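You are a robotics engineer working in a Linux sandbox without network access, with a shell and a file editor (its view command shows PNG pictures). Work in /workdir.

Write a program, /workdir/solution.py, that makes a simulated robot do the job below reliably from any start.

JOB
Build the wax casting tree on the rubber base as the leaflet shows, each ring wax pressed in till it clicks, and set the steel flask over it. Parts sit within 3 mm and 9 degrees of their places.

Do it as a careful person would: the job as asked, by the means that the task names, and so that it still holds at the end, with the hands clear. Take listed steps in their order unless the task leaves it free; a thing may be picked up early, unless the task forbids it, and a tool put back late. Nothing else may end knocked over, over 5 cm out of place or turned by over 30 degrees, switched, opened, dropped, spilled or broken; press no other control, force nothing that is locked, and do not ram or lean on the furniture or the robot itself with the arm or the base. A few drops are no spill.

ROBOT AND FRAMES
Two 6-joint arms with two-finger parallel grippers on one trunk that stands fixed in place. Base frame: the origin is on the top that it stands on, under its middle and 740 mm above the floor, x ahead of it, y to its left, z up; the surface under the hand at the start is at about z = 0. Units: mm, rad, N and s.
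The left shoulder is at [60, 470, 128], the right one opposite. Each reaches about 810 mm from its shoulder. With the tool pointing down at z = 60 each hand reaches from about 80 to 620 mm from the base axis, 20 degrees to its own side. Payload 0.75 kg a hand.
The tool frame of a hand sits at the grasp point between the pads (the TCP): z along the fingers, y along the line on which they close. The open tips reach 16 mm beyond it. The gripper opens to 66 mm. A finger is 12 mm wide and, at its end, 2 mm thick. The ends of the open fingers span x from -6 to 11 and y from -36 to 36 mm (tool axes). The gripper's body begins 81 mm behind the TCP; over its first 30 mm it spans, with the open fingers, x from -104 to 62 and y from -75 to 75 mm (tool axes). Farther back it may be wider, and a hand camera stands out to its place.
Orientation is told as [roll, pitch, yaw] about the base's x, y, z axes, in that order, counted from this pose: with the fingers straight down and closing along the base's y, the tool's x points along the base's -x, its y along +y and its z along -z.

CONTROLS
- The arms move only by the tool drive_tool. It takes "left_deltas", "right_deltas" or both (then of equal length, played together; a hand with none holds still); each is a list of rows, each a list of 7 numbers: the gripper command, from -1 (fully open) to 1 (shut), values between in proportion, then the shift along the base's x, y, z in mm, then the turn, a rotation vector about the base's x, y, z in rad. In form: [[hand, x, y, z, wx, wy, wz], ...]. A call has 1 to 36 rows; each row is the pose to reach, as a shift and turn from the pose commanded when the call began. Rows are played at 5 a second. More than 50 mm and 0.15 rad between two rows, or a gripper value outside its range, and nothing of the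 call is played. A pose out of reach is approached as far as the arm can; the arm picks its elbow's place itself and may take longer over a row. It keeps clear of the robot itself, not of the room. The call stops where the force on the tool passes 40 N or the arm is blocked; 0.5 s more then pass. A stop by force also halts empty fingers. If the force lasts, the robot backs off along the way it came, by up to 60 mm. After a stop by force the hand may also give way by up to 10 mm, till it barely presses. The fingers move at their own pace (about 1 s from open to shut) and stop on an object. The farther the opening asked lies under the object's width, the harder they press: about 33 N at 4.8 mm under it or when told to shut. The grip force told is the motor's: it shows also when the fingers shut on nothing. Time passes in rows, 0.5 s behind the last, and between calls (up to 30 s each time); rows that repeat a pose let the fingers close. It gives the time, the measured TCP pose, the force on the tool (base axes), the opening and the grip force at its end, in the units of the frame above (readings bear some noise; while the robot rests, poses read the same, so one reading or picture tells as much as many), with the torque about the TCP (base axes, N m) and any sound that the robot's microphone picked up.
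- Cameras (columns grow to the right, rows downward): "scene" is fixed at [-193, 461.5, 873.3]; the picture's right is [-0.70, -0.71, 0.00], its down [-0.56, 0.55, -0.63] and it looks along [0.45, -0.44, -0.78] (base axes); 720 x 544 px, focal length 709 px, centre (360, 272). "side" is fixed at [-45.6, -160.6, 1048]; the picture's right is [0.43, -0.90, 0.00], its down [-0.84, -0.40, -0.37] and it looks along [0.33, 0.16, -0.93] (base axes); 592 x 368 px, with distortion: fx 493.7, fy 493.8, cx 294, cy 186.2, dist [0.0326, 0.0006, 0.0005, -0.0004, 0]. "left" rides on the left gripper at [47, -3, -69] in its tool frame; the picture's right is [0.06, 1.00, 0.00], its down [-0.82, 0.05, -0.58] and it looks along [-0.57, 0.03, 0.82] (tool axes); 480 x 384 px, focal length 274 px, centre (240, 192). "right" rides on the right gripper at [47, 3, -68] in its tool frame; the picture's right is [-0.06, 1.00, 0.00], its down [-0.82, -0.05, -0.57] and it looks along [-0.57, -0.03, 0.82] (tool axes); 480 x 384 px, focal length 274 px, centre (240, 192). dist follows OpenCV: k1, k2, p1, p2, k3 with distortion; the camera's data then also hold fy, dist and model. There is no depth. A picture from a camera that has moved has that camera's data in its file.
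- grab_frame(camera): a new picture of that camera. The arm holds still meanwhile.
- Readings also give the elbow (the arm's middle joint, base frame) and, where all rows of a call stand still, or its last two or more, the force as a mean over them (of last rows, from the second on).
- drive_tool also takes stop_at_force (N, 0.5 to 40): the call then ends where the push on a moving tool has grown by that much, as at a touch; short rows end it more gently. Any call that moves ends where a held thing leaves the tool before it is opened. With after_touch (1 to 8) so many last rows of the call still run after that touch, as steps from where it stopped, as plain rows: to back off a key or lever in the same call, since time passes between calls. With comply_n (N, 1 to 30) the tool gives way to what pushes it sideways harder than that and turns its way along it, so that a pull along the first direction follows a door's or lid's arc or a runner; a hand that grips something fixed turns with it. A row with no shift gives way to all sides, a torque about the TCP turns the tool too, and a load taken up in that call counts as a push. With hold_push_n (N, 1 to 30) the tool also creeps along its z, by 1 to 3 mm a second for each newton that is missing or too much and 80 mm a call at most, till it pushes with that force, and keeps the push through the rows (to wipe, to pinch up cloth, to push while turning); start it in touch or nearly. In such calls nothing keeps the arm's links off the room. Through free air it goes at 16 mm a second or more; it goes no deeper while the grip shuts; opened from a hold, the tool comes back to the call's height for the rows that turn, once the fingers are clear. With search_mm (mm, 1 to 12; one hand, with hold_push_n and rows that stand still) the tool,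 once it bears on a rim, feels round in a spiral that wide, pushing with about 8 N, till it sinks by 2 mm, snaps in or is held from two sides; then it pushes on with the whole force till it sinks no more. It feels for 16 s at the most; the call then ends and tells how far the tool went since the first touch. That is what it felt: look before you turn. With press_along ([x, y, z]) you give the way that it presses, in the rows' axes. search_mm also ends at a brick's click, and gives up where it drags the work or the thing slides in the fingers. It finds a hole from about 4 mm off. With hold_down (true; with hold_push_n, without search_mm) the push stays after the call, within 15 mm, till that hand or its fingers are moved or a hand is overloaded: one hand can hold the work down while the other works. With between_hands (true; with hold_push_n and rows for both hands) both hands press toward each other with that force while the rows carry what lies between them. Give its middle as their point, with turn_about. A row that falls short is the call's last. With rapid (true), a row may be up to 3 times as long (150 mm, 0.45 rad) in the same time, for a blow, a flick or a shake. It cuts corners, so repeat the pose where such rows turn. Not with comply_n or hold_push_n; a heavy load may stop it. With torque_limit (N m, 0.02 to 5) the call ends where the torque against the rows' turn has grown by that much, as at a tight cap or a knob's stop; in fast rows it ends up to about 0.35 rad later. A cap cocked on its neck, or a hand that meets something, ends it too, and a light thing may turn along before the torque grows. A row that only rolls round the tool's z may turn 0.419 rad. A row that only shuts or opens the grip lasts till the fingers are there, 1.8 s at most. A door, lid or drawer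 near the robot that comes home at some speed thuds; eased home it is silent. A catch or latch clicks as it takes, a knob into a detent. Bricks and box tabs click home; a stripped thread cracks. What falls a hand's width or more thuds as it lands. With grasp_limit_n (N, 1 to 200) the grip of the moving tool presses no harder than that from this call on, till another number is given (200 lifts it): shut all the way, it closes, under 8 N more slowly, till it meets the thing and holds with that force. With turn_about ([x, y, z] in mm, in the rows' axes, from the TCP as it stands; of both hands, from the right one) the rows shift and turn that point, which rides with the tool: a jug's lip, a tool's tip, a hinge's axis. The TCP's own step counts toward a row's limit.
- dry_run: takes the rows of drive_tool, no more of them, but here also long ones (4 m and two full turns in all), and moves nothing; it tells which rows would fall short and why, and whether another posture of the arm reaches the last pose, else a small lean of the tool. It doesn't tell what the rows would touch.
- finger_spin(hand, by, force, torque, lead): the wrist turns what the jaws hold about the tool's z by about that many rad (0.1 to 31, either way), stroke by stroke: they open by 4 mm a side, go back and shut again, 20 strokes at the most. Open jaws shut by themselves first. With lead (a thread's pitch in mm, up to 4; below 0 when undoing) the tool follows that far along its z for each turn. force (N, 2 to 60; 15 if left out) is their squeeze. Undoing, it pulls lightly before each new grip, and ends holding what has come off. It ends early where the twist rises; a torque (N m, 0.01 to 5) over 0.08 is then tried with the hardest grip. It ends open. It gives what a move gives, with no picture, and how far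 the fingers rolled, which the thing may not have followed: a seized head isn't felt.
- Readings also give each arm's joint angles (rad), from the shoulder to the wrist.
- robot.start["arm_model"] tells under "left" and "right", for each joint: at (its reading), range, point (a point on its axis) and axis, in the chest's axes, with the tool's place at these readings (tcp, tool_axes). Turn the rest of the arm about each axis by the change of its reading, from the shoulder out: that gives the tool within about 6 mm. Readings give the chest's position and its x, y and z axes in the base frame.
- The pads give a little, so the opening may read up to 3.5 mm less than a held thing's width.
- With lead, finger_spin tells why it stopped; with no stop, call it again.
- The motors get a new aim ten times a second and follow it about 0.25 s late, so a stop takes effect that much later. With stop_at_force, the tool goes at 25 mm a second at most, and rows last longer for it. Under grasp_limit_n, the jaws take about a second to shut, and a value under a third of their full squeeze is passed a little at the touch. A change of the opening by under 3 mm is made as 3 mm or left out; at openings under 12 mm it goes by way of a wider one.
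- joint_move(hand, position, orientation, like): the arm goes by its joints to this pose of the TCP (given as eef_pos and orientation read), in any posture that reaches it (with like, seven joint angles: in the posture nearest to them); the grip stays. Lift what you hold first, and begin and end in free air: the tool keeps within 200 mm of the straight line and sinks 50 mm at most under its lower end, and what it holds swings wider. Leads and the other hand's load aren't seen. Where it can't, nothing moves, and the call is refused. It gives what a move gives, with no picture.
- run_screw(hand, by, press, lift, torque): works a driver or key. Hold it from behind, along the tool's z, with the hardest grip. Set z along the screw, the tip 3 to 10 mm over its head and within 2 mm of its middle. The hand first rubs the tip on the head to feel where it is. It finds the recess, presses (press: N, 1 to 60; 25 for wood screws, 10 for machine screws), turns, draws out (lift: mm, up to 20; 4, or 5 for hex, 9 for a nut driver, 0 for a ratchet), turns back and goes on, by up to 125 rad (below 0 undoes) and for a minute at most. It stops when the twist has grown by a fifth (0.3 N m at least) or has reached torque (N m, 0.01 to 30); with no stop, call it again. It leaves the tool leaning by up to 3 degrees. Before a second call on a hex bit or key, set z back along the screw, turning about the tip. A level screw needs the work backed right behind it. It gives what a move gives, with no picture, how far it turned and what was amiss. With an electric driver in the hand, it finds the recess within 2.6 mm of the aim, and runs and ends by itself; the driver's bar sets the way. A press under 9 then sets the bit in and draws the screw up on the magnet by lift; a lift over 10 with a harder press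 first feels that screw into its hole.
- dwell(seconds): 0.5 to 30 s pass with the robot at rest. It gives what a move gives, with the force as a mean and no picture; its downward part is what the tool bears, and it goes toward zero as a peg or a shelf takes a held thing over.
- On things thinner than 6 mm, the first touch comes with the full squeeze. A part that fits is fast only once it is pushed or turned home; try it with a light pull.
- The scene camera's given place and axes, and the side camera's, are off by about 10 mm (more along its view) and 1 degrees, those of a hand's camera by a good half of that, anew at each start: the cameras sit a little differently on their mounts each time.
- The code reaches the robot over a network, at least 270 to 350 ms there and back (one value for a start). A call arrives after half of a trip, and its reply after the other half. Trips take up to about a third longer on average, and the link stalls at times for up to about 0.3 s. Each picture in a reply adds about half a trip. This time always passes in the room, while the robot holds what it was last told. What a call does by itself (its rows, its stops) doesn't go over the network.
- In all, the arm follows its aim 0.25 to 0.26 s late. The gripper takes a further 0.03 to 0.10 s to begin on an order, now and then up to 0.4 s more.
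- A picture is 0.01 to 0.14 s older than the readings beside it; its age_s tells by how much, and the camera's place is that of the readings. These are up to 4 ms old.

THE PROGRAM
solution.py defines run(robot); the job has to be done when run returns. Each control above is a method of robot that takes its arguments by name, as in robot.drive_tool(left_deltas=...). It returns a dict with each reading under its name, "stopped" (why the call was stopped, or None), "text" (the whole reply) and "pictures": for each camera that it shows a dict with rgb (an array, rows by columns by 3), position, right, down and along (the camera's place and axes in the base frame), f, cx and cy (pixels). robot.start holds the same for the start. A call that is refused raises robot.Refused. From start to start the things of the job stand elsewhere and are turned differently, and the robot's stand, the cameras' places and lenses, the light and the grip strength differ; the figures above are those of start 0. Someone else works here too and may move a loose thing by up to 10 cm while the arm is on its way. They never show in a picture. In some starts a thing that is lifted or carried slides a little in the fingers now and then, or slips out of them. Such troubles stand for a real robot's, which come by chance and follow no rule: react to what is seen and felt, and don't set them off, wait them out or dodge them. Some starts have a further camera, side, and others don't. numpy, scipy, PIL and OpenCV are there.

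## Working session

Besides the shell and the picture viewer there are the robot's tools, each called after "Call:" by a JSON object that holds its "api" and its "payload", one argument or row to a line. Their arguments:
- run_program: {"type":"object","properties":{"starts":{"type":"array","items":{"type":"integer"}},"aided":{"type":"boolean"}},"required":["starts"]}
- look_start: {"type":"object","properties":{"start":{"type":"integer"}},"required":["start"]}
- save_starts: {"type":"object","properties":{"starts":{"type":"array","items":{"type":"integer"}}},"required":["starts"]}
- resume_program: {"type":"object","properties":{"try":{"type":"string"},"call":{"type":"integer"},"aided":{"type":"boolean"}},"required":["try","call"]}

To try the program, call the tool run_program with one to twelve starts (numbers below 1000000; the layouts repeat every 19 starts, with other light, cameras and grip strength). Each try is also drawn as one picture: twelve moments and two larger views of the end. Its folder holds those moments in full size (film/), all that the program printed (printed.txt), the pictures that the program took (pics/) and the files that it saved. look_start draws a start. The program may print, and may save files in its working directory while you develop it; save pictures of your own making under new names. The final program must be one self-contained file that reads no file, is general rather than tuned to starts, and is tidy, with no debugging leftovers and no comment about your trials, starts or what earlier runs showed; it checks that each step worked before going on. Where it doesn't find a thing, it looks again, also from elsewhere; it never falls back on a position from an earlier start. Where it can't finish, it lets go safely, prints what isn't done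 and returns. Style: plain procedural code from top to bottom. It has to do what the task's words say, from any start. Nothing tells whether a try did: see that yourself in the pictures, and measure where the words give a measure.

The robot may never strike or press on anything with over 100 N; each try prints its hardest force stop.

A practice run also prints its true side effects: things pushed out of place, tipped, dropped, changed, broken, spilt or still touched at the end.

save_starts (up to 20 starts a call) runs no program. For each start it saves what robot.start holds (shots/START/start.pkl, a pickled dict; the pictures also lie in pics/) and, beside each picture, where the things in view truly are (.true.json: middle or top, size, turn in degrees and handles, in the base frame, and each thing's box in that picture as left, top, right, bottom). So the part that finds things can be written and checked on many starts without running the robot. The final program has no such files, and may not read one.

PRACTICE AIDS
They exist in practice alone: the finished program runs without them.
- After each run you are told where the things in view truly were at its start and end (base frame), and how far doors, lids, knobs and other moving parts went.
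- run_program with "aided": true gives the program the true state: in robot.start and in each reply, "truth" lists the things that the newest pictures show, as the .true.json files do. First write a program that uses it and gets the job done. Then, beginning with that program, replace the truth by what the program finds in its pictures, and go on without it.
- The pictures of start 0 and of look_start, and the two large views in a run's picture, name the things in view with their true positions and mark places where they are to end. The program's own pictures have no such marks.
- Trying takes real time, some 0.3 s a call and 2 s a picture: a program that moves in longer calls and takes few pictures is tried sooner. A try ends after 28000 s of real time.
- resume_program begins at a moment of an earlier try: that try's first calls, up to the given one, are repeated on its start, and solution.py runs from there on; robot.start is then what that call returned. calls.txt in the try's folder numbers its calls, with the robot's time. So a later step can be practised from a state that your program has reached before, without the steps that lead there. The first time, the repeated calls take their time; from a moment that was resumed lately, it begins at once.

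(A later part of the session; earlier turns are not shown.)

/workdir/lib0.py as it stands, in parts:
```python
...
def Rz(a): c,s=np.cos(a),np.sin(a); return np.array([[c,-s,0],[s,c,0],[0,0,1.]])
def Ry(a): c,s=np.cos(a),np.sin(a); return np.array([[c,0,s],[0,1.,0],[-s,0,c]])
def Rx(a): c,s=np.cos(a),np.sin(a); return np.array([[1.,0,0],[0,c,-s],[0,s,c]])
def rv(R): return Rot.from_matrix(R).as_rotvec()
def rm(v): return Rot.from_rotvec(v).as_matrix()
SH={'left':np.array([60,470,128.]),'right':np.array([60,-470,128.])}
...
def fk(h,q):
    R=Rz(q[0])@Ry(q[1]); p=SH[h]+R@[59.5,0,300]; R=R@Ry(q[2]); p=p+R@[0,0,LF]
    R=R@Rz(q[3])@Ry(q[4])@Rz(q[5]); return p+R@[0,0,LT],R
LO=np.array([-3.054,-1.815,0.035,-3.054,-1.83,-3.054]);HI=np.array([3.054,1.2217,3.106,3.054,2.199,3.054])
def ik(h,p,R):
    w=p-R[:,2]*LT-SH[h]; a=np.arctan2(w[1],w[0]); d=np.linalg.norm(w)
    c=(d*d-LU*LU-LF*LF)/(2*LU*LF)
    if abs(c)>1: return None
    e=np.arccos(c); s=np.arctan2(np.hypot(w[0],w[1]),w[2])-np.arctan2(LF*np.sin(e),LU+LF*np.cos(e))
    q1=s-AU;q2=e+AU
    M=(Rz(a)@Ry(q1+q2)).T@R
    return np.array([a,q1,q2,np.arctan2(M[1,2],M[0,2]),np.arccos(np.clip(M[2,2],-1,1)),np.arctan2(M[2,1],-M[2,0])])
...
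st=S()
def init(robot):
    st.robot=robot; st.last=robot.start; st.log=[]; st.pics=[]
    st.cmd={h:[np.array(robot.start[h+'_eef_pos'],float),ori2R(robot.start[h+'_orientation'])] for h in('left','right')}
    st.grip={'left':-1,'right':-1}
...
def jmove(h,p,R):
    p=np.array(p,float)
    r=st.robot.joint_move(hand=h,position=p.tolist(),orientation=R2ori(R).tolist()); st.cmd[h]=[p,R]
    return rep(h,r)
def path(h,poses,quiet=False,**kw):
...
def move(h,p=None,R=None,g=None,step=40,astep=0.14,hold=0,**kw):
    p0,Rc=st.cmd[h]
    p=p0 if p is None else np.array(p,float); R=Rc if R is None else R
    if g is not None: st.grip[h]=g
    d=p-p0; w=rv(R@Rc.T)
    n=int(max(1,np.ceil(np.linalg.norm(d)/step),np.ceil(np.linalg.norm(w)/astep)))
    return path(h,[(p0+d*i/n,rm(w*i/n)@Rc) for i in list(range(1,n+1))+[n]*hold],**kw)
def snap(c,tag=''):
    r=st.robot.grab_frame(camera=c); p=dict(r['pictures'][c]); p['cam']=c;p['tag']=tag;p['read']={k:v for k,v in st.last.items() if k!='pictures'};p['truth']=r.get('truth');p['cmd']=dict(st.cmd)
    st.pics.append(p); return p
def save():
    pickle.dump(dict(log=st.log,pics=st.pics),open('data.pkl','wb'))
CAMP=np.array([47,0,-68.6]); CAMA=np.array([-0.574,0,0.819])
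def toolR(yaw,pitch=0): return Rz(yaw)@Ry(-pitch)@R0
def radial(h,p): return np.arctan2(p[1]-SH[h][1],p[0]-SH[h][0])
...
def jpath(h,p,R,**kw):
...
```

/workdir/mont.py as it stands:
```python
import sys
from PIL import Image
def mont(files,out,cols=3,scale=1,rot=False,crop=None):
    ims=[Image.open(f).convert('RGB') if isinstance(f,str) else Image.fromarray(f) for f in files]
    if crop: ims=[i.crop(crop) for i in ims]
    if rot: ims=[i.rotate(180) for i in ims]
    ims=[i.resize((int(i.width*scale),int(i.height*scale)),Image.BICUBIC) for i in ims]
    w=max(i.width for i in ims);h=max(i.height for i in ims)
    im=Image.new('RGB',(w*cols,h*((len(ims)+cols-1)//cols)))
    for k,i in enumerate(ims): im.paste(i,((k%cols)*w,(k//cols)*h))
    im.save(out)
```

View /tmp/a.png

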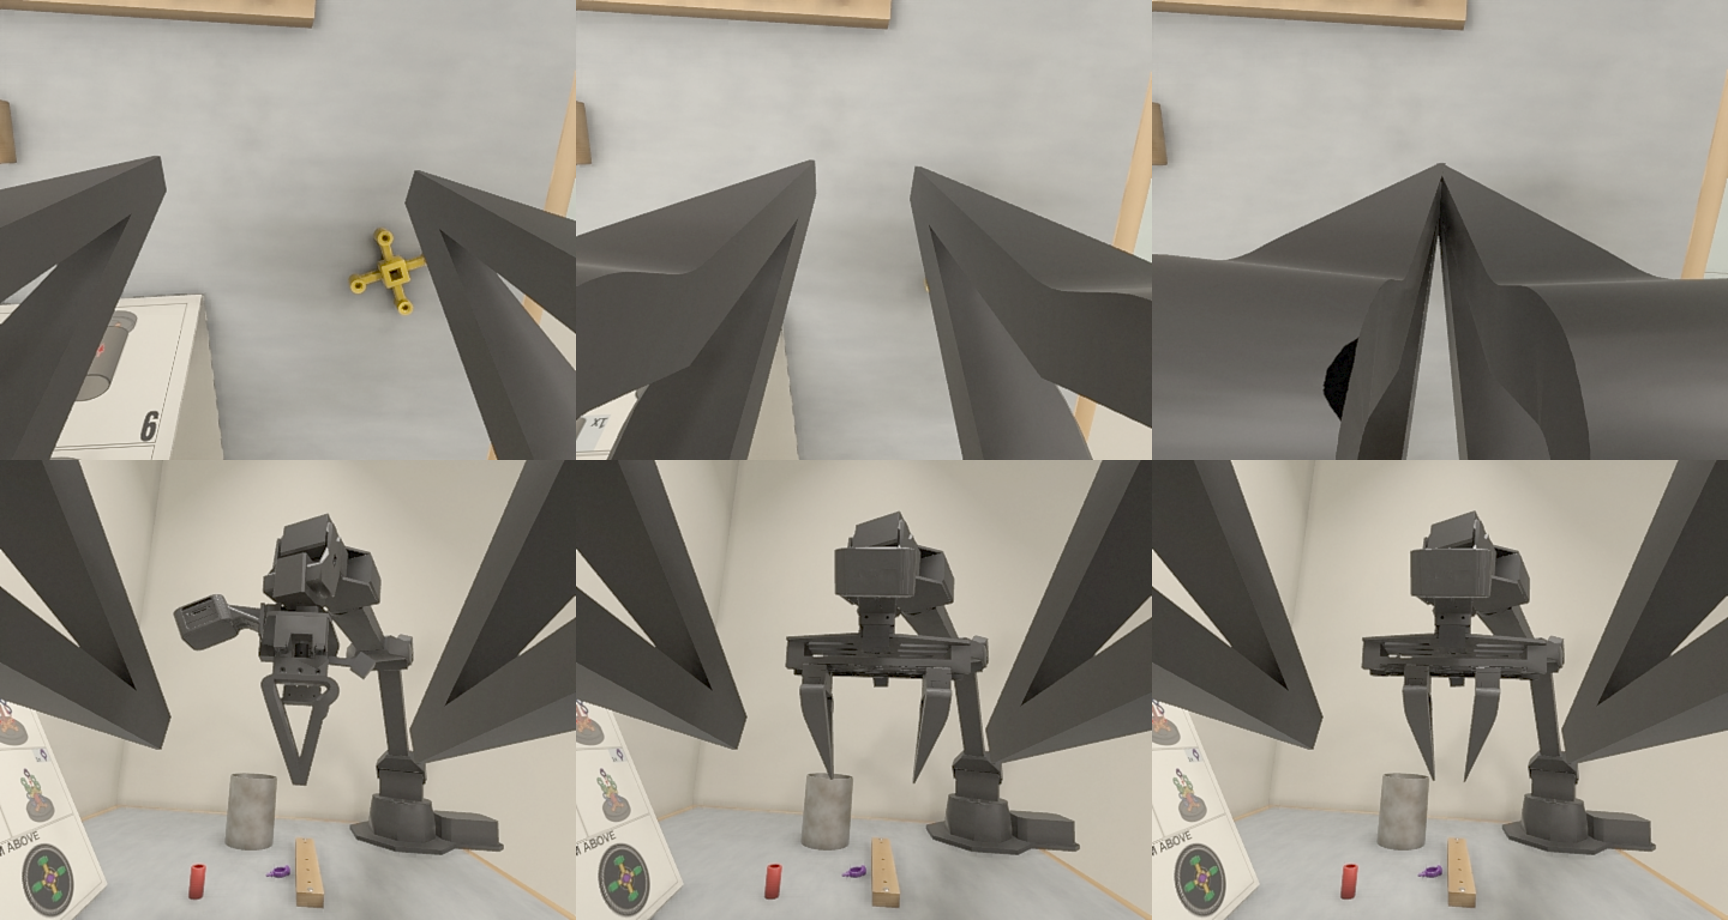

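```bash
cd /workdir && cat > vis0.py <<'E'
import numpy as np, cv2
from lib0 import *
def pose(R=np.eye(3),p=(0,0,0)):
    T=np.eye(4);T[:3,:3]=R;T[:3,3]=p;return T
def inv(T): return pose(T[:3,:3].T,-T[:3,:3].T@T[:3,3])
def app(T,P): return np.asarray(P)@T[:3,:3].T+T[:3,3]
def nudge(T,d): return pose(rm(d[3:6])@T[:3,:3],T[:3,3]+d[:3])
def diff(A,B): return np.r_[A[:3,3]-B[:3,3],rv(A[:3,:3]@B[:3,:3].T)]
def refine_path(P,step):
    P=np.asarray(P,float);out=[]
    for a,b in zip(P,P[1:]):
        n=int(np.ceil(np.linalg.norm(b-a,axis=-1).max()/step)) or 1
        out+=[a+(b-a)*k/n for k in range(n)]
    return np.array(out+[P[-1]])
def loft(loops,step=7):
    G=np.asarray(loops,float);G=np.concatenate([G,G[:,:1]],1)
    G=refine_path(refine_path(G,step).swapaxes(0,1),step)
    Q=np.stack([G[:-1,:-1],G[1:,:-1],G[1:,1:],G[:-1,1:]],2).reshape(-1,4,3)
    vol=(np.cross(Q[:,2]-Q[:,0],Q[:,3]-Q[:,1])*Q.mean(1)).sum()
    return Q if vol>0 else Q[:,::-1]
def lathe(profile,n=24):
    a=(np.arange(n)+.5)*2*np.pi/n; k=2**.5 if n==4 else 1+(np.pi/n)**2/5
    return loft([np.c_[r*k*np.cos(a),r*k*np.sin(a),np.full(n,z)] for r,z in profile])
def slabs(sections,step=7):
    L=[np.array([[x0,y0,z],[x1,y0,z],[x1,y1,z],[x0,y1,z]],float) for x0,x1,y0,y1,z in sections]
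    return loft([L[0]*0+L[0].mean(0)]+L+[L[-1]*0+L[-1].mean(0)],step)
def box(x0,x1,y0,y1,z0,z1): return slabs([(x0,x1,y0,y1,z0),(x0,x1,y0,y1,z1)])
def mesh(*solids):
    P=[];T=[];N1=[];N2=[];Qs=[];Ns=[]
    for Q in solids:
        N=np.cross(Q[:,2]-Q[:,0],Q[:,3]-Q[:,1]);N/=np.linalg.norm(N,axis=1)[:,None]
        Qs.append(Q);Ns.append(N)
        A=Q.reshape(-1,3);B=np.roll(Q,-1,1).reshape(-1,3);F=np.repeat(np.arange(len(Q)),4)
        ok=np.linalg.norm(B-A,axis=1)>1e-6;A,B,F=A[ok],B[ok],F[ok]
        from scipy.spatial import cKDTree
        i,j=cKDTree(A+B).query_pairs(1e-5,output_type='ndarray').T
        d=B[i]-A[i];L=np.linalg.norm(d,axis=1)
        convex=(np.cross(N[F[i]],N[F[j]])*d).sum(1)>0.01*L
        for e in np.flatnonzero(convex):
            n=int(np.ceil(L[e]/1.5))
            for k in range(n):
                P.append(A[i[e]]+d[e]*(k+.5)/n);T.append(d[e]/n);N1.append(N[F[i[e]]]);N2.append(N[F[j[e]]])
    Q=np.concatenate(Qs)
    return dict(Q=Q,N=np.concatenate(Ns),C=Q.mean(1),P=np.array(P),T=np.array(T),N1=np.array(N1),N2=np.array(N2))
def tube(r0,r1,z0,z1,b): return [(r0,z0+b),(r0+b,z0),(r1-b,z0),(r1,z0+b),(r1,z1-b),(r1-b,z1),(r0+b,z1),(r0,z1-b),(r0,z0+b)]
DIM=dict(
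 runner=dict(hub=8,hh=10,hole=4.4,aw=2.5,az0=1,az1=7,sr=5,sh=12,b=.6),
 base=dict(rh=16,b=.8,b0=.5),
 rod=dict(a=4,b=.3),spacer=dict(r=9,ri=6,b=.5),
 blue=dict(ro=10.8,ri=8.7,w=4,b=.4,cr=3.6,c0=12,c1=13.5,sr=2,tip=20.5,tr=1.4),
 green=dict(ro=11,ri=8.7,w=3,b=.5,cr=3.6,c0=12,c1=13.5,sr=2,tip=20.5,tr=1.4,hx=6,hy=5,h0=9,h1=12),
 purple=dict(ro=11,ri=8.7,w=3,b=.5,cr=3.6,c0=12,c1=13.5,sr=2,tip=20.5,tr=1.4,hr=7,hr0=5,hr1=5.5,h0=9.5,h1=11,h2=14,h3=15.5))
def make(kind,d=None):
    d=d or DIM[kind]; g=type('G',(),d)
    if kind=='runner':
        arm=[app(pose(Ry(np.pi/2)),box(-g.az1,-g.az0,-g.aw,g.aw,7.5,23.6)),lathe([(0,0),(g.sr,0),(g.sr,g.sh),(0,g.sh)])+[28,0,0]]
        return mesh(lathe([(g.hole,0),(g.hub-g.b,0),(g.hub,g.b),(g.hub,g.hh-g.b),(g.hub-g.b,g.hh),(g.hole,g.hh),(g.hole,0)],4),*[q@Rz(k*np.pi/2) for q in arm for k in range(4)])
    if kind=='base': return mesh(lathe([(0,0),(52.5-g.b0,0),(52.5,g.b0),(52.5,g.rh-g.b),(52.5-g.b,g.rh),(48,g.rh),(47,5),(14,5),(10,22),(0,22)],64))
    if kind=='rod': return mesh(box(-g.a,g.a,-g.a,g.a,0,76))
    if kind=='spacer': return mesh(lathe(tube(g.ri,g.r,0,34,g.b),32))
    s=[lathe(tube(g.ri,g.ro,-g.w,g.w,g.b),40)@Rx(np.pi/2),lathe([(0,-g.tip),(g.tr,-g.tip),(g.sr,2.5-g.tip),(g.sr,-g.c1),(g.cr,-g.c1),(g.cr,-g.c0),(2.6,-g.c0),(2.6,-10.5),(0,-10.5)],16)]
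    if kind=='green': s.append(box(-g.hx,g.hx,-g.hy,g.hy,g.h0,g.h1))
    if kind=='purple': s.append(lathe([(0,g.h0),(g.hr0,g.h0),(g.hr,g.h1),(g.hr,g.h2),(g.hr1,g.h3),(0,g.h3)]))
    return mesh(*s)
HUES=dict(red=(-20,10),orange=(10,25),yellow=(38,60),green=(110,165),blue=(205,245),purple=(255,305))
def prep(pic,gain=None):
    im=pic['rgb'].astype(np.float32)
    if gain is None:
        g=im[::4,::4].reshape(-1,3); m=(g.min(1)>70)&(np.ptp(g,axis=1)<0.3*g.max(1)); gain=np.median(g[m]/g[m].mean(1,keepdims=True),0)
    im=im/gain; hsv=cv2.cvtColor(cv2.GaussianBlur(im,(0,0),.7),cv2.COLOR_RGB2HSV); H=(hsv[...,0]+30)%360-30
    ycc=cv2.cvtColor(im,cv2.COLOR_RGB2YCrCb)
    pic['chroma']=np.ascontiguousarray(ycc[...,1:]);pic['luma']=np.ascontiguousarray(ycc[...,0])
    vivid=(hsv[...,1]>.3)&(hsv[...,1]*hsv[...,2]>18)
    pic['mask']={c:(vivid&(H>a)&(H<=b)).astype(np.float32) for c,(a,b) in HUES.items()}
    pic['mask']['black']=(~vivid&(pic['luma']<80)).astype(np.float32)
    return pic
OFF=-0.5
def proj(pic,P): return P[...,:2]/P[...,2:]*pic['f']+[pic['cx']+OFF,pic['cy']+OFF]
def render(pic,items):
    U=[];Z=[];I=[]
    for k,(m,T) in enumerate(items):
        C=app(T,m['C']); Q=app(T,m['Q'][((m['N']@T[:3,:3].T)*C).sum(1)<0]); Q=Q[Q[...,2].min(1)>5]
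        U.append(proj(pic,Q));Z.append(np.linalg.norm(Q.mean(1),axis=1));I.append(np.full(len(Q),k+1))
    U=np.round(np.concatenate(U)*16).astype(np.int32);I=np.concatenate(I).tolist()
    L=np.zeros(pic['luma'].shape,np.uint8)
    for k in np.argsort(-np.concatenate(Z)): cv2.fillConvexPoly(L,U[k],I[k],8,4)
    return L
def sample(im,U,mode=cv2.INTER_LINEAR):
    U=np.asarray(U,np.float32)
    return cv2.remap(im,U if U.ndim==3 else U[:,None],None,mode,borderMode=cv2.BORDER_REPLICATE).reshape(U.shape[:-1]+im.shape[2:])
def outline(pic,m,T,L,k):
    eye=inv(T)[:3,3];v=m['P']-eye
    i=np.flatnonzero(((m['N1']*v).sum(1)*(m['N2']*v).sum(1)<0)&(v@T[2,:3]>10))
    P=app(T,m['P'][i]);u=proj(pic,P);t=proj(pic,app(T,m['P'][i]+m['T'][i]))-u
    ln=np.linalg.norm(t,axis=1)+1e-9; n=t[:,::-1]*[1,-1]/ln[:,None]*np.sign((m['N1'][i]*v[i]).sum(1))[:,None]
    h,w=L.shape
    ok=(u>4).all(1)&(u<[w-5,h-5]).all(1)
    if not ok.any(): return P[:0],n[:0],ln[:0]
    lab=sample(L,u[:,None]+n[:,None]*np.array([-2.5,-.7,2,3.5])[:,None],cv2.INTER_NEAREST)
    ok&=(lab[:,1]==k)&(lab[:,2]!=k)&(lab[:,3]!=k)
    return m['P'][i][ok],n[ok],ln[ok]
def edges(pic,col,u,n,reach):
    s=np.arange(-reach-3,reach+3.1,.5);U=u[:,None]+n[:,None]*s[:,None]
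    M=sample(pic['mask'][col],U)
    if col=='black':
        Y=sample(pic['luma'],U);g=Y[:,8:-4]-Y[:,4:-8];w=M[:,2:-10]
    else:
        C=sample(pic['chroma'],U);g=np.linalg.norm(C[:,8:-4]-C[:,4:-8],axis=2);w=np.maximum(M[:,2:-10],M[:,4:-8])*(1-.9*M[:,12:])
    s=s[6:-6];peak=(g[:,1:-1]>=g[:,:-2])&(g[:,1:-1]>g[:,2:])
    sc=(g*w*np.exp(-.5*(s/reach)**2))[:,1:-1]*peak;j=sc.argmax(1)+1;r=np.arange(len(u))
    a,b,c=g[r,j-1],g[r,j],g[r,j+1]
    return s[j]+.25*(a-c)/np.minimum(a-2*b+c,-1e-6),sc.max(1)>3
def jac(pic,T,Pm,n):
    P=app(T,Pm); g=np.c_[n,-(n*P[:,:2]).sum(1)/P[:,2]]*pic['f']/P[:,2:]
    return np.c_[g,np.cross(P-T[:3,3],g)]
def shift(pic,col,m,T,reach):
    L=render(pic,[(m,T)]).astype(np.float32);x,y,w,h=cv2.boundingRect(L.astype(np.uint8))
    if w==0: return T
    M=cv2.copyMakeBorder(pic['mask'][col]-.4,reach,reach,reach,reach,cv2.BORDER_CONSTANT,value=0)
    S=cv2.matchTemplate(M[y:y+h+2*reach,x:x+w+2*reach],L[y:y+h,x:x+w],cv2.TM_CCORR)
    d=np.array(cv2.minMaxLoc(S)[3])-reach
    c=app(T,m['C'].mean(0)); c2=c+np.r_[d*c[2]/pic['f'],0]
    return pose(rm(np.cross(c,c2)/np.linalg.norm(c)/np.linalg.norm(c2)))@T
def fit(pic,col,m,T,sig=(10,10,10,.1,.1,.1),reaches=(10,8,6,4,3,2,2),others=()):
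    T0=T;W0=np.diag(1/np.r_[sig,.2]**2);bias=0
    for reach in reaches:
        L=render(pic,[(m,T)]+list(others));Pm,n,ln=outline(pic,m,T,L,1)
        if len(Pm)<10: return None
        u=proj(pic,app(T,Pm));e,ok=edges(pic,col,u,n,reach);q=u+n*e[:,None]
        for it in range(4):
            r=((q-proj(pic,app(T,Pm)))*n).sum(1)-bias;J=np.c_[jac(pic,T,Pm,n),np.ones(len(r))]
            w=ok*np.minimum(ln,4)/4/(1+(r/(reach/4))**2)**2/.5**2
            H=J.T@(J*w[:,None]);d=np.linalg.solve(H+W0,J.T@(w*r)-W0@np.r_[diff(T,T0),bias]);T=nudge(T,d);bias+=d[6]
    good=ok&(abs(r)<1)
    return dict(T=T,H=H,bias=bias,q=q,n=n,ok=ok,r=r,ln=ln,Pm=Pm,score=(ln*good).sum()/ln.sum(),rms=np.sqrt((r[good]**2).mean()) if good.any() else 9)
def draw(pic,fits,scale=4,pad=8,size=None):
    U=np.concatenate([proj(pic,app(f['T'],f['Pm'])) for f in fits]);good=np.concatenate([f['ok']&(abs(f['r'])<1) for f in fits])
    x0,y0=np.maximum(U.min(0)-pad,0).astype(int);x1,y1=(U.max(0)+pad).astype(int)
    if size: scale=size/max(x1-x0,y1-y0)
    im=cv2.resize(pic['rgb'][y0:y1,x0:x1],None,fx=scale,fy=scale,interpolation=cv2.INTER_CUBIC)
    for u,g in zip(U,good): cv2.circle(im,tuple(((u-[x0,y0]+.5)*scale-.5).round().astype(int).tolist()),1,(255,255,255) if g else (255,0,255),-1)
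    return im
def campose(pic):
    R=np.c_[pic['right'],pic['down'],pic['along']];u,s,v=np.linalg.svd(R);return pose(u@v,pic['position'])
E
cat > t1.py <<'E'
from vis0 import *;from mont import *
import sys
P=[prep(p) for p in pickle.load(open('runs/005_start0/data.pkl','rb'))['pics']]
rad=np.radians
def lying(x,y,yaw,tilt,z): return pose(Rz(rad(yaw))@Rx(rad(tilt)),[x,y,z])@pose(p=[0,0,4])
OBJ=dict(orange=('runner','orange',[pose(Rz(rad(65)),[100,189,0])]),yellow=('runner','yellow',[pose(Rz(rad(-158)),[442,409,0])]),
 base=('base','black',[pose(Rz(rad(-16)),[222,23,0])]),rod=('rod','red',[pose(p=[360,120,4])]),spacer=('spacer','red',[pose(p=[405,-145,0])]),
 blue=('blue','blue',[pose(p=[270,230,29])]),green=('green','green',[lying(247,-87,140,t,4) for t in(87,-87)]),green2=('green','green',[lying(116,-90,36,t,4) for t in(87,-87)]),purple=('purple','purple',[lying(311,-221,-68,t,5) for t in(82,-82)]))
if __name__=='__main__':
  out=[];res=[]
  for i,p in enumerate(P):
    if p['tag'] not in OBJ: continue
    kind,col,Ts=OBJ[p['tag']];m=make(kind);t=time.time()
    fs=[fit(p,col,m,shift(p,col,m,inv(campose(p))@T,35)) for T in Ts];f=max([f for f in fs if f],key=lambda f:f['score']);T=Ts[[x is f for x in fs].index(True)]
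    d=diff(campose(p)@f['T'],T)
    if i%3==0: print(i,p['tag'],'%.2f %.2f b%.2f'%(f['score'],f['rms'],f['bias']),d[:3].round(1),np.degrees(d[3:]).round(1),'%.2f'%(time.time()-t))
    res.append((i,kind,col,f['T']))
    if i in (4,9,12,18,20,28,48,51,55,59,67,72): out.append(draw(p,[f],size=400))
  mont(out,'/tmp/a.png',4);pickle.dump(res,open('/tmp/res.pkl','wb'))
E
python3 t1.py
```

```text
0 base 1.00 0.13 b0.02 [0.3 2.8 6.2] [-0.2 -0.3 -2.1] 0.03
3 base 0.64 0.35 b0.00 [ 0.4 -1.5  0.9] [-9.3  2.2  0.5] 0.03
6 base 0.94 0.21 b-0.01 [-3.3 -0.2  6. ] [-0.5 -0.8 -2.5] 0.03
9 orange 0.86 0.37 b0.48 [-0.1  4.   4. ] [-0.   0.3  0.6] 0.02
12 orange 0.87 0.40 b0.35 [2.7 3.1 1.2] [ 0.6 -0.4  0.5] 0.02
15 orange 0.75 0.37 b0.41 [-2.1 -0.5  4.2] [-0.1 -1.   0.7] 0.02
18 blue 0.87 0.29 b-0.05 [-0.4  1.8 -5.1] [0.1 0.1 0.1] 0.01
21 blue 0.78 0.30 b-0.14 [ 2.2 -3.1 -4.5] [ 1.5 -2.4  0.8] 0.01
24 rod 0.78 0.19 b-0.07 [ 5.2 -2.5 -5.3] [-1.5 -1.9  0.5] 0.01
27 rod 0.73 0.25 b-0.04 [-3.9 -1.9 -2.9] [-0.4  1.1 -0.3] 0.01
30 rod 0.63 0.16 b0.01 [-0.2 -0.5 -0.8] [-0.5  0.5  0.4] 0.01
33 yellow 0.78 0.39 b0.80 [-1.6  0.4  4.7] [-0.   1.4  0.6] 0.02
36 yellow 0.87 0.42 b0.32 [-7.2  1.   0.2] [ 0.1  0.6 -0.7] 0.02
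39 base 1.00 0.12 b-0.01 [ 6.1 -0.7 -8.6] [-1.7 -0.6 -0.2] 0.02
42 base 0.94 0.25 b-0.00 [15.7 -9.5 -0.2] [-3.  -1.3 -1. ] 0.02
45 base 0.91 0.12 b0.02 [-4.2 -5.3 -6.4] [-1.5 -0.5 -0.4] 0.03
48 green 0.61 0.27 b-0.02 [  6.5  -1.9 -10.8] [-1.9  1.9  1.1] 0.02
51 green 0.64 0.43 b0.06 [10.7  9.2 -9.7] [-3.8  0.9  1.2] 0.03
54 purple 0.80 0.33 b-0.11 [ 12.8   4.5 -18.4] [-1.7  1.2  2. ] 0.03
57 purple 0.65 0.37 b-0.09 [  8.8  -8.  -16. ] [ 0.4 -1.7  4. ] 0.03
60 purple 0.62 0.44 b-0.01 [-1.6 11.5 -8.5] [-0.6  2.6  4.5] 0.03
63 spacer 1.00 0.17 b-0.02 [ 7.8 -0.2 -7.7] [-2.2  0.5 -0.5] 0.01
66 spacer 1.00 0.20 b-0.12 [  9.7 -12.4   1.6] [-3.1  0.6  5.3] 0.01
69 spacer 0.93 0.15 b-0.04 [-4.6  0.7 -7.1] [-1.8 -0.2 -1.2] 0.01
72 green2 0.65 0.25 b-0.16 [  7.4  -1.8 -12. ] [4.7 1.4 2.8] 0.02
```

View /tmp/a.png

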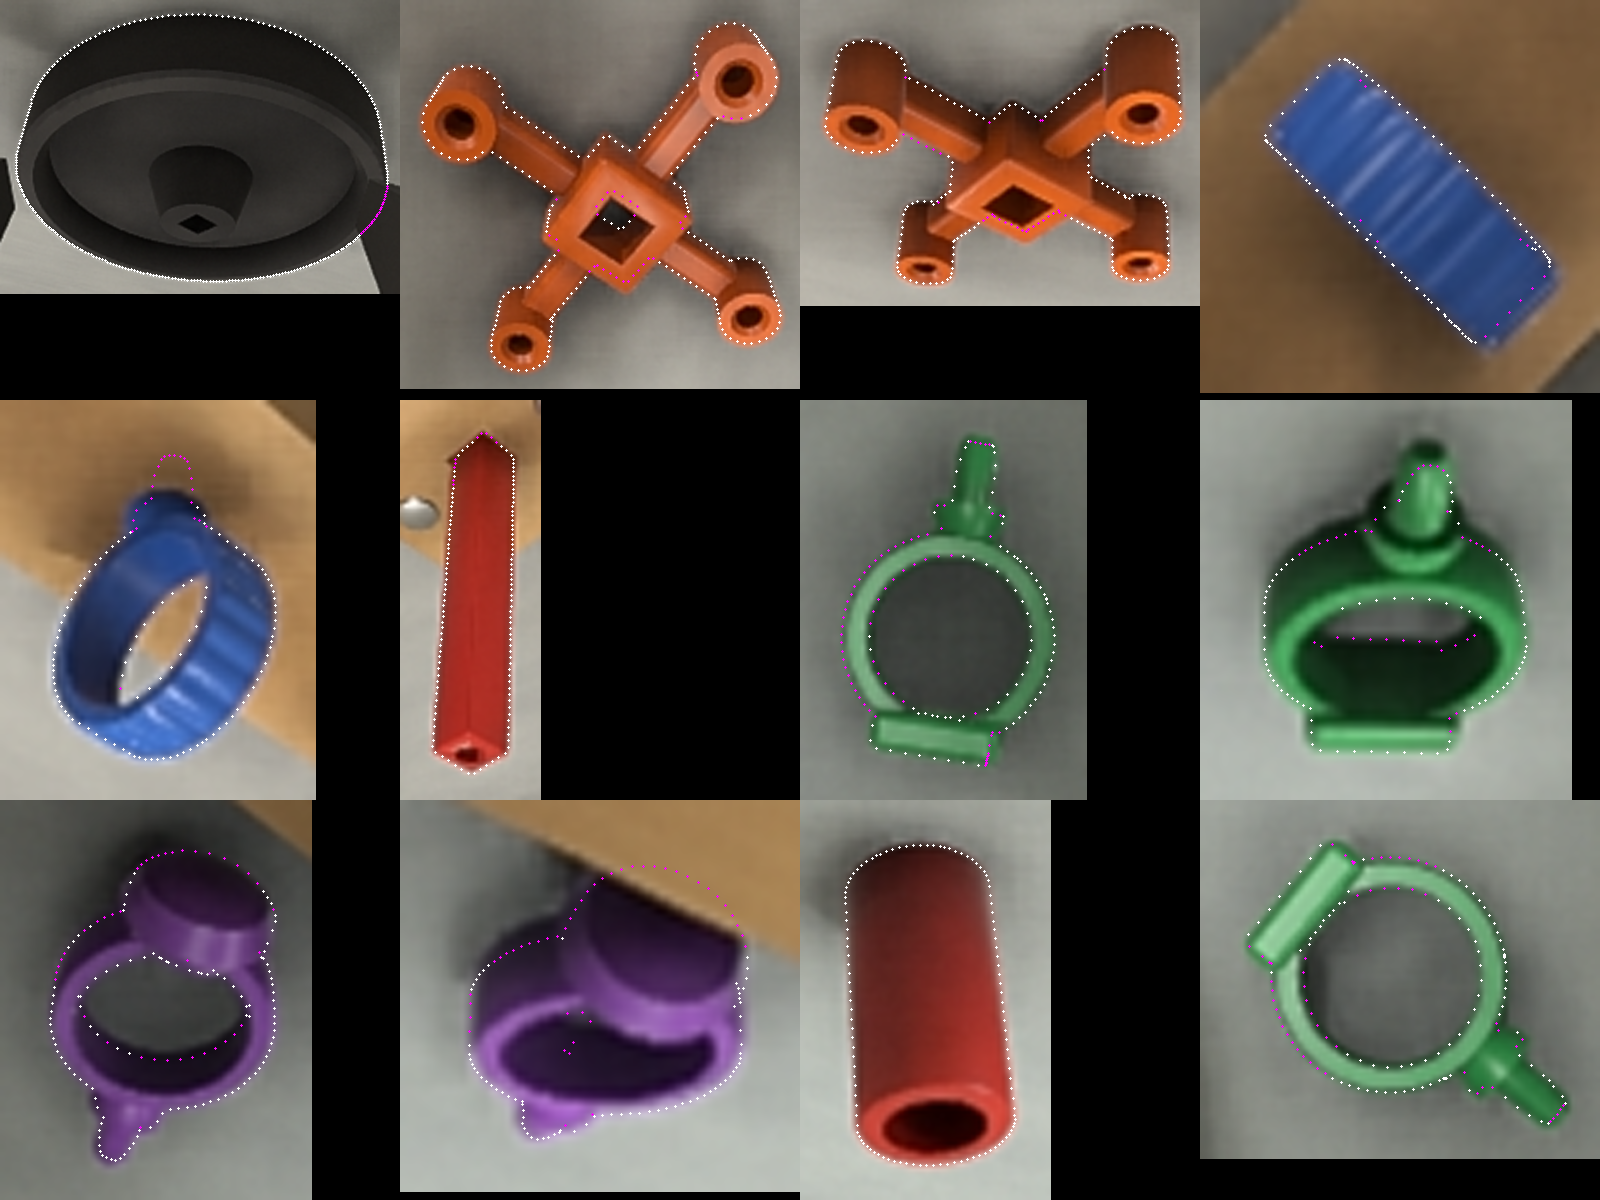

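```bash
cd /workdir && cat > t2.py <<'E'
from t1 import *
import vis0
from scipy.spatial import cKDTree
res=pickle.load(open('/tmp/res.pkl','rb'))
def prep2(pic):
    im=pic['rgb'].astype(np.float32)
    g=im[::4,::4].reshape(-1,3); m=(g.min(1)>70)&(np.ptp(g,axis=1)<0.3*g.max(1)); gain=np.median(g[m]/g[m].mean(1,keepdims=True),0)
    im=im/gain; hsv=cv2.cvtColor(cv2.GaussianBlur(im,(0,0),.7),cv2.COLOR_RGB2HSV); H=(hsv[...,0]+30)%360-30
    vivid=np.clip((hsv[...,1]*hsv[...,2]-4)/(hsv[...,2]*.2+4)-.5,0,1)
    for c,(a,b) in HUES.items(): pic['mask'][c]=(vivid*((H>a)&(H<=b))).astype(np.float32)
for p in P: prep2(p)
def mk(wy,norm):
  def edges(pic,col,u,n,reach):
    s=np.arange(-reach-3,reach+3.1,.5);U=u[:,None]+n[:,None]*s[:,None]
    M=sample(pic['mask'][col],U);Y=sample(pic['luma'],U)
    if col=='black':
        g=Y[:,8:-4]-Y[:,4:-8];w=M[:,2:-10]
    else:
        C=sample(pic['chroma'],U)
        if norm:
            C=C*(100/(cv2.GaussianBlur(Y,(0,1),2.2)+15))[...,None]**norm
        dy=Y[:,8:-4]-Y[:,4:-8]
        g=np.sqrt(((C[:,8:-4]-C[:,4:-8])**2).sum(2)+(wy*dy)**2);w=np.maximum(M[:,2:-10],M[:,4:-8])*(1-.9*M[:,11:-1])
    s=s[6:-6];peak=(g[:,1:-1]>=g[:,:-2])&(g[:,1:-1]>g[:,2:])
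    sc=(g*w*np.exp(-.5*(s/reach)**2))[:,1:-1]*peak;j=sc.argmax(1)+1;r=np.arange(len(u))
    a,b,c=g[r,j-1],g[r,j],g[r,j+1]
    return s[j]+.25*(a-c)/np.minimum(a-2*b+c,-1e-6),sc.max(1)>1.5
  return edges
def fitdims(kind,L,fixed=(),iters=5,verbose=True):
    d=dict(DIM[kind]);keys=[k for k in d if k not in fixed];d0=dict(d)
    L=[list(x) for x in L]
    for it in range(iters):
        m=make(kind,d);ms=[make(kind,{**d,k:d[k]+1e-3}) for k in keys]
        A=np.eye(len(keys))/.7**2;b=np.array([d0[k]-d[k] for k in keys])/.7**2;F=[]
        for x in L:
            p,col,T=x[:3]
            f=fit(p,col,m,T,sig=(10,10,10,.05,.05,.05),reaches=(6,4,3) if it<3 else (3,2),others=x[3] if len(x)>3 else ());x[2]=f['T'];F.append(f)
            J=np.c_[jac(p,f['T'],f['Pm'],f['n']),np.ones(len(f['r']))]
            D=np.array([((mm['P'][cKDTree(mm['P']).query(f['Pm'])[1]]-f['Pm'])@f['T'][:3,:3].T*J[:,:3]).sum(1)/1e-3 for mm in ms]).T
            D[abs(D)>30]=0
            w=f['ok']*np.minimum(f['ln'],4)/4/(1+(f['r']/(1.5 if it<3 else .7))**2)**2/.5**2
            JJ=np.c_[J,D];H=JJ.T@(JJ*w[:,None]);g=JJ.T@(w*f['r']);H[:7,:7]+=np.diag(1/np.array([10,10,10,.05,.05,.05,.02])**2);g[6]-=f['bias']/.02**2
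            K=H[7:,:7]@np.linalg.inv(H[:7,:7]);A+=H[7:,7:]-K@H[:7,7:];b+=g[7:]-K@g[:7]
        for k,v in zip(keys,np.linalg.solve(A,b)): d[k]=max(d[k]+v,.02)
    print(kind,'score %.3f rms %.3f bias %.2f+-%.2f'%(*[np.mean([f[k] for f in F]) for k in('score','rms','bias')],np.std([f['bias'] for f in F])),' '.join('%s=%.2f'%kv for kv in d.items()) if verbose else '')
    return d,F
DIM['runner'].update(hh=12,aw=3,az0=2,az1=7);DIM['green'].update(tip=21);DIM['purple'].update(tip=21)
if __name__=='__main__':
 for wy,nm in((0,0),(0.3,0),(0,.5),(0.3,.5),(0.3,1),(.6,.5)):
    print(wy,nm);vis0.edges=mk(wy,nm)
    for kind,fx in(('runner',()),('green',('ro',)),('purple',('ro',)),('blue',('ro',)),('spacer',('ri',)))+((('base',()),) if wy==nm==0 else ()):
        fitdims(kind,[(P[i],col,T) for i,k,col,T in res if k==kind],fx,verbose=(wy,nm) in((0,0),(.3,.5)))
E
python3 t2.py
```

```text
0 0
runner score 0.969 rms 0.258 bias -0.02+-0.10 hub=8.43 hh=12.15 hole=4.31 aw=2.93 az0=0.83 az1=6.04 sr=5.23 sh=12.13 b=0.55
green score 0.853 rms 0.323 bias 0.03+-0.06 ro=11.00 ri=9.05 w=4.11 b=0.56 cr=3.73 c0=12.15 c1=14.45 sr=2.05 tip=21.82 tr=1.72 hx=6.63 hy=4.98 h0=8.96 h1=12.59
purple score 0.831 rms 0.321 bias 0.01+-0.03 ro=11.00 ri=9.03 w=4.03 b=0.60 cr=3.69 c0=12.08 c1=14.59 sr=1.97 tip=21.67 tr=1.46 hr=7.21 hr0=4.69 hr1=4.86 h0=8.57 h1=10.89 h2=13.37 h3=15.23
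blue score 0.922 rms 0.260 bias 0.00+-0.04 ro=10.80 ri=8.17 w=3.79 b=0.79 cr=3.95 c0=11.89 c1=13.87 sr=2.52 tip=20.06 tr=1.33
spacer score 0.985 rms 0.177 bias 0.01+-0.06 r=8.95 ri=6.00 b=0.04
base score 0.867 rms 0.179 bias -0.01+-0.01 rh=16.60 b=0.68 b0=0.02
0.3 0
runner score 0.971 rms 0.257 bias -0.02+-0.09 
green score 0.872 rms 0.339 bias 0.05+-0.10 
purple score 0.869 rms 0.350 bias 0.08+-0.09 
blue score 0.941 rms 0.245 bias -0.00+-0.07 
spacer score 0.987 rms 0.202 bias -0.01+-0.06 
0 0.5
runner score 0.977 rms 0.303 bias -0.02+-0.13 
green score 0.894 rms 0.332 bias 0.03+-0.07 
purple score 0.865 rms 0.346 bias 0.01+-0.03 
blue score 0.939 rms 0.284 bias 0.00+-0.04 
spacer score 0.982 rms 0.228 bias -0.01+-0.09 
0.3 0.5
runner score 0.974 rms 0.271 bias -0.02+-0.11 hub=8.48 hh=12.15 hole=4.33 aw=2.99 az0=0.87 az1=6.02 sr=5.24 sh=12.15 b=0.54
green score 0.881 rms 0.355 bias 0.04+-0.10 ro=11.00 ri=9.28 w=3.49 b=0.02 cr=3.90 c0=12.14 c1=14.73 sr=2.10 tip=22.16 tr=1.81 hx=6.72 hy=4.86 h0=8.99 h1=12.92
purple score 0.883 rms 0.335 bias 0.03+-0.06 ro=11.00 ri=9.03 w=3.32 b=0.02 cr=3.88 c0=12.08 c1=14.64 sr=1.98 tip=21.89 tr=1.65 hr=7.20 hr0=4.84 hr1=4.90 h0=8.64 h1=10.87 h2=13.59 h3=15.56
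blue score 0.944 rms 0.262 bias 0.00+-0.07 ro=10.80 ri=8.22 w=3.87 b=0.85 cr=4.07 c0=11.92 c1=13.75 sr=2.56 tip=20.08 tr=1.29
spacer score 0.977 rms 0.215 bias -0.01+-0.07 r=8.98 ri=6.00 b=0.02
0.3 1
runner score 0.976 rms 0.303 bias -0.02+-0.13 
green score 0.865 rms 0.364 bias 0.04+-0.13 
purple score 0.882 rms 0.351 bias 0.00+-0.04 
blue score 0.939 rms 0.292 bias 0.00+-0.07 
spacer score 0.970 rms 0.255 bias -0.02+-0.07 
0.6 0.5
runner score 0.972 rms 0.278 bias -0.02+-0.10 
green score 0.838 rms 0.378 bias 0.07+-0.14 
purple score 0.848 rms 0.362 bias 0.05+-0.04 
blue score 0.943 rms 0.263 bias 0.00+-0.06 
spacer score 0.963 rms 0.238 bias -0.02+-0.06 
```

```bash
cd /workdir && cat > solution.py <<'E'
import os,sys,time
sys.path.insert(0,'/workdir')
from lib0 import *
def run(robot):
  try:
    init(robot)
    T=robot.start['truth'];rng=np.random.default_rng(1)
    fl=np.array([t['centre'] for t in T if 'flask' in t['name']][0])
    lf=[t['centre'][0] for t in T if 'leaflet' in t['name']]; lf=(lf[0] if lf else 560)-110
    for h,s in(('left',1),('right',-1)): jpath(h,[330,s*470,270],toolR(0),quiet=True)
    snap('scene','scene')
    for h,s in(('left',1),('right',-1)):
        for az,r,pitch in ((0,230,-.6),(.6,230,-.6),(1.3,230,-.6),(1.35,400,-.3),(1.,420,-.2),(.65,400,-.2),(.2,360,-.2)):
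            jpath(h,SH[h]+[r*np.cos(az),-s*r*np.sin(az),120],toolR(-s*az,pitch),quiet=True);snap(h,'survey')
            if az==.6:
                for g in (0,.6):
                    move(h,g=g,hold=2,quiet=True);snap(h,'fing')
                st.grip[h]=-1
        C=[np.array(t['centre']) for t in T if ('base' in t['name'] or 'runner' in t['name'])]+[np.array([T[6]['centre'][0],s*y,10]) for y in(160,240)]
        C=[c for c in C if np.linalg.norm((c-SH[h])[:2])<650]
        n=0
        while n<30:
            c=C[rng.integers(len(C))] if n%3==0 or rng.random()<.02 else c
            R=rm([*rng.uniform(-.55,.55,2),0])@toolR(radial(h,c)+rng.uniform(-1.6,1.6))
            a=R@[-.45,0,.89]
            p=c-R@CAMP-a*rng.uniform(215,270)
            q=ik(h,p,R)
            if q is None or (q<LO+.15).any() or (q>HI-.1).any() or q[2]<.5 or a[2]>-.6 or p[2]<135 or p[0]>lf-40 or np.hypot(p[0],p[1])<170: continue
            if np.linalg.norm((p-fl)[:2])<160 and p[2]<175: continue
            p0=st.cmd[h][0]
            if np.linalg.norm(p-p0)>60: 
                if p0[2]<180: move(h,[*p0[:2],180],quiet=True)
                if not jpath(h,[*p[:2],max(p[2],180)],R,quiet=True): continue
            jpath(h,p,R,quiet=True);snap(h,'rand');n+=1
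            if n%10==0:
                for k in range(4):
                    jpath(h,*fk(h,q+rng.uniform(-.03,.03,6)),quiet=True);snap(h,'near')
        jpath(h,[330,s*470,270],toolR(0),quiet=True)
  finally:
    save()
E
```

```text
(no output)
```

Call:
{"api": "run_program", "payload": {
  "starts": [0,6,10],
  "aided": true
}}

```text
start 0: the program ran to its end; ended at 384 s after 293 calls; force stops 0; side effects: none; picture: runs/007_start0/film.png
truly, at the start (base frame, mm): rubber sprue base middle [222.0, 23.0, 11.0], turned -16.0 degrees; red sprue rod middle [360.0, 120.0, 42.0], turned -90.0 degrees; orange wax runner middle [100.0, 189.0, 6.0], turned 65.0 degrees; red wax spacer middle [405.0, -145.0, 17.0], turned 177.0 degrees; yellow wax runner middle [442.0, 409.0, 6.0], turned -158.0 degrees; steel casting flask middle [372.0, -364.0, 60.0], turned -162.0 degrees; blue ring wax middle [270.0, 310.0, 25.0], turned 0.0 degrees; blue ring wax middle [270.0, 270.0, 25.0], turned 0.0 degrees; blue ring wax middle [270.0, 230.0, 25.0], turned 0.0 degrees; blue ring wax middle [270.0, 190.0, 25.0], turned 0.0 degrees; green ring wax middle [247.0, -87.0, 4.0], turned 140.0 degrees; green ring wax middle [416.0, -50.0, 4.0], turned -109.0 degrees; green ring wax middle [116.0, -90.0, 4.0], turned 36.0 degrees; green ring wax middle [407.0, 3.0, 4.0], turned -64.0 degrees; purple ring wax middle [311.0, -221.0, 5.0], turned -68.0 degrees; casting leaflet middle [586.0, 73.0, 133.0], turned -84.0 degrees
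truly, at the end (base frame, mm): rubber sprue base middle [222.0, 23.0, 11.0], turned -16.0 degrees; red sprue rod middle [360.0, 120.0, 42.0], turned -90.0 degrees; orange wax runner middle [100.0, 189.0, 6.0], turned 65.0 degrees; red wax spacer middle [405.0, -145.0, 17.0], turned 177.0 degrees; yellow wax runner middle [442.0, 409.0, 6.0], turned -158.0 degrees; steel casting flask middle [372.0, -364.0, 60.0], turned -162.0 degrees; blue ring wax middle [270.0, 310.0, 25.0], turned 0.0 degrees; blue ring wax middle [270.0, 270.0, 25.0], turned 0.0 degrees; blue ring wax middle [270.0, 230.0, 25.0], turned 0.0 degrees; blue ring wax middle [270.0, 190.0, 25.0], turned 0.0 degrees; green ring wax middle [247.0, -87.0, 4.0], turned 140.0 degrees; green ring wax middle [416.0, -50.0, 4.0], turned -109.0 degrees; green ring wax middle [116.0, -90.0, 4.0], turned 36.0 degrees; green ring wax middle [407.0, 3.0, 4.0], turned -64.0 degrees; purple ring wax middle [311.0, -221.0, 5.0], turned -68.0 degrees
unreachable left [289.524  42.868 180.   ] None
unreachable left [np.float64(240.64864831074664), np.float64(84.07888701750107), 180] [-1.143  0.665  0.831  0.025  2.199 -1.224]

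start 6: the program ran to its end; ended at 372 s after 289 calls; force stops 0; side effects: none; picture: runs/007_start6/film.png
truly, at the start (base frame, mm): rubber sprue base middle [291.0, -3.0, 11.0], turned 3.0 degrees; red sprue rod middle [360.0, 120.0, 42.0], turned -90.0 degrees; orange wax runner middle [440.0, 200.0, 6.0], turned 83.0 degrees; red wax spacer middle [484.0, 13.0, 17.0], turned 120.0 degrees; yellow wax runner middle [361.0, 377.0, 6.0], turned 97.0 degrees; steel casting flask middle [382.0, -181.0, 60.0], turned 16.0 degrees; blue ring wax middle [270.0, 310.0, 25.0], turned 0.0 degrees; blue ring wax middle [270.0, 270.0, 25.0], turned 0.0 degrees; blue ring wax middle [270.0, 230.0, 25.0], turned 0.0 degrees; blue ring wax middle [270.0, 190.0, 25.0], turned 0.0 degrees; green ring wax middle [344.0, -297.0, 4.0], turned -146.0 degrees; green ring wax middle [134.0, -140.0, 4.0], turned 101.0 degrees; green ring wax middle [239.0, -418.0, 4.0], turned -171.0 degrees; green ring wax middle [466.0, -250.0, 4.0], turned 11.0 degrees; purple ring wax middle [173.0, -282.0, 5.0], turned 33.0 degrees; casting leaflet middle [623.0, 72.0, 133.0], turned -89.0 degrees
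truly, at the end (base frame, mm): rubber sprue base middle [291.0, -3.0, 11.0], turned 3.0 degrees; red sprue rod middle [360.0, 120.0, 42.0], turned -90.0 degrees; orange wax runner middle [440.0, 200.0, 6.0], turned 83.0 degrees; red wax spacer middle [484.0, 13.0, 17.0], turned 120.0 degrees; yellow wax runner middle [361.0, 377.0, 6.0], turned 97.0 degrees; steel casting flask middle [382.0, -181.0, 60.0], turned 16.0 degrees; blue ring wax middle [270.0, 310.0, 25.0], turned 0.0 degrees; blue ring wax middle [270.0, 270.0, 25.0], turned 0.0 degrees; blue ring wax middle [270.0, 230.0, 25.0], turned 0.0 degrees; blue ring wax middle [270.0, 190.0, 25.0], turned 0.0 degrees; green ring wax middle [344.0, -297.0, 4.0], turned -146.0 degrees; green ring wax middle [134.0, -140.0, 4.0], turned 101.0 degrees; green ring wax middle [239.0, -418.0, 4.0], turned -171.0 degrees; green ring wax middle [466.0, -250.0, 4.0], turned 11.0 degrees; purple ring wax middle [173.0, -282.0, 5.0], turned 33.0 degrees

start 10: the program ran to its end; ended at 349 s after 279 calls; force stops 0; side effects: none; picture: runs/007_start10/film.png
truly, at the start (base frame, mm): rubber sprue base middle [260.0, 67.0, 11.0], turned 78.0 degrees; red sprue rod middle [360.0, 120.0, 42.0], turned -90.0 degrees; orange wax runner middle [392.0, 13.0, 6.0], turned 100.0 degrees; red wax spacer middle [271.0, -460.0, 17.0], turned -15.0 degrees; yellow wax runner middle [405.0, 218.0, 6.0], turned 20.0 degrees; steel casting flask middle [377.0, -188.0, 60.0], turned -143.0 degrees; blue ring wax middle [270.0, 310.0, 25.0], turned 0.0 degrees; blue ring wax middle [270.0, 270.0, 25.0], turned 0.0 degrees; blue ring wax middle [270.0, 230.0, 25.0], turned 0.0 degrees; blue ring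 wax middle [270.0, 190.0, 25.0], turned 0.0 degrees; green ring wax middle [232.0, -75.0, 4.0], turned 132.0 degrees; green ring wax middle [161.0, -271.0, 4.0], turned -105.0 degrees; green ring wax middle [442.0, -313.0, 4.0], turned 132.0 degrees; green ring wax middle [171.0, -132.0, 4.0], turned 123.0 degrees; purple ring wax middle [393.0, -79.0, 5.0], turned 127.0 degrees; casting leaflet middle [576.0, 82.0, 133.0], turned -91.0 degrees
truly, at the end (base frame, mm): rubber sprue base middle [260.0, 67.0, 11.0], turned 78.0 degrees; red sprue rod middle [360.0, 120.0, 42.0], turned -90.0 degrees; orange wax runner middle [392.0, 13.0, 6.0], turned 100.0 degrees; red wax spacer middle [271.0, -460.0, 17.0], turned -15.0 degrees; yellow wax runner middle [405.0, 218.0, 6.0], turned 20.0 degrees; steel casting flask middle [374.0, -188.0, 60.0], turned -143.0 degrees; blue ring wax middle [270.0, 310.0, 25.0], turned 0.0 degrees; blue ring wax middle [270.0, 270.0, 25.0], turned 0.0 degrees; blue ring wax middle [270.0, 230.0, 25.0], turned 0.0 degrees; blue ring wax middle [270.0, 190.0, 25.0], turned 0.0 degrees; green ring wax middle [232.0, -75.0, 4.0], turned 132.0 degrees; green ring wax middle [161.0, -271.0, 4.0], turned -105.0 degrees; green ring wax middle [442.0, -313.0, 4.0], turned 132.0 degrees; green ring wax middle [171.0, -132.0, 4.0], turned 123.0 degrees; purple ring wax middle [393.0, -79.0, 5.0], turned 127.0 degrees
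```

```bash
cd /workdir; ls runs; python3 -c "
from mont import *;from plot import *;from lib0 import *
import glob
d=pickle.load(open(sorted(glob.glob('runs/*/data.pkl'))[-1],'rb'))
mont([p['rgb'] for p in d['pics'] if p['tag']=='survey'],'/tmp/a.png',5,.7,True)
"
```

```text
002_start0
003_start0
004_start0
005_start0
006_start0
007_start0
007_start10
007_start6
```

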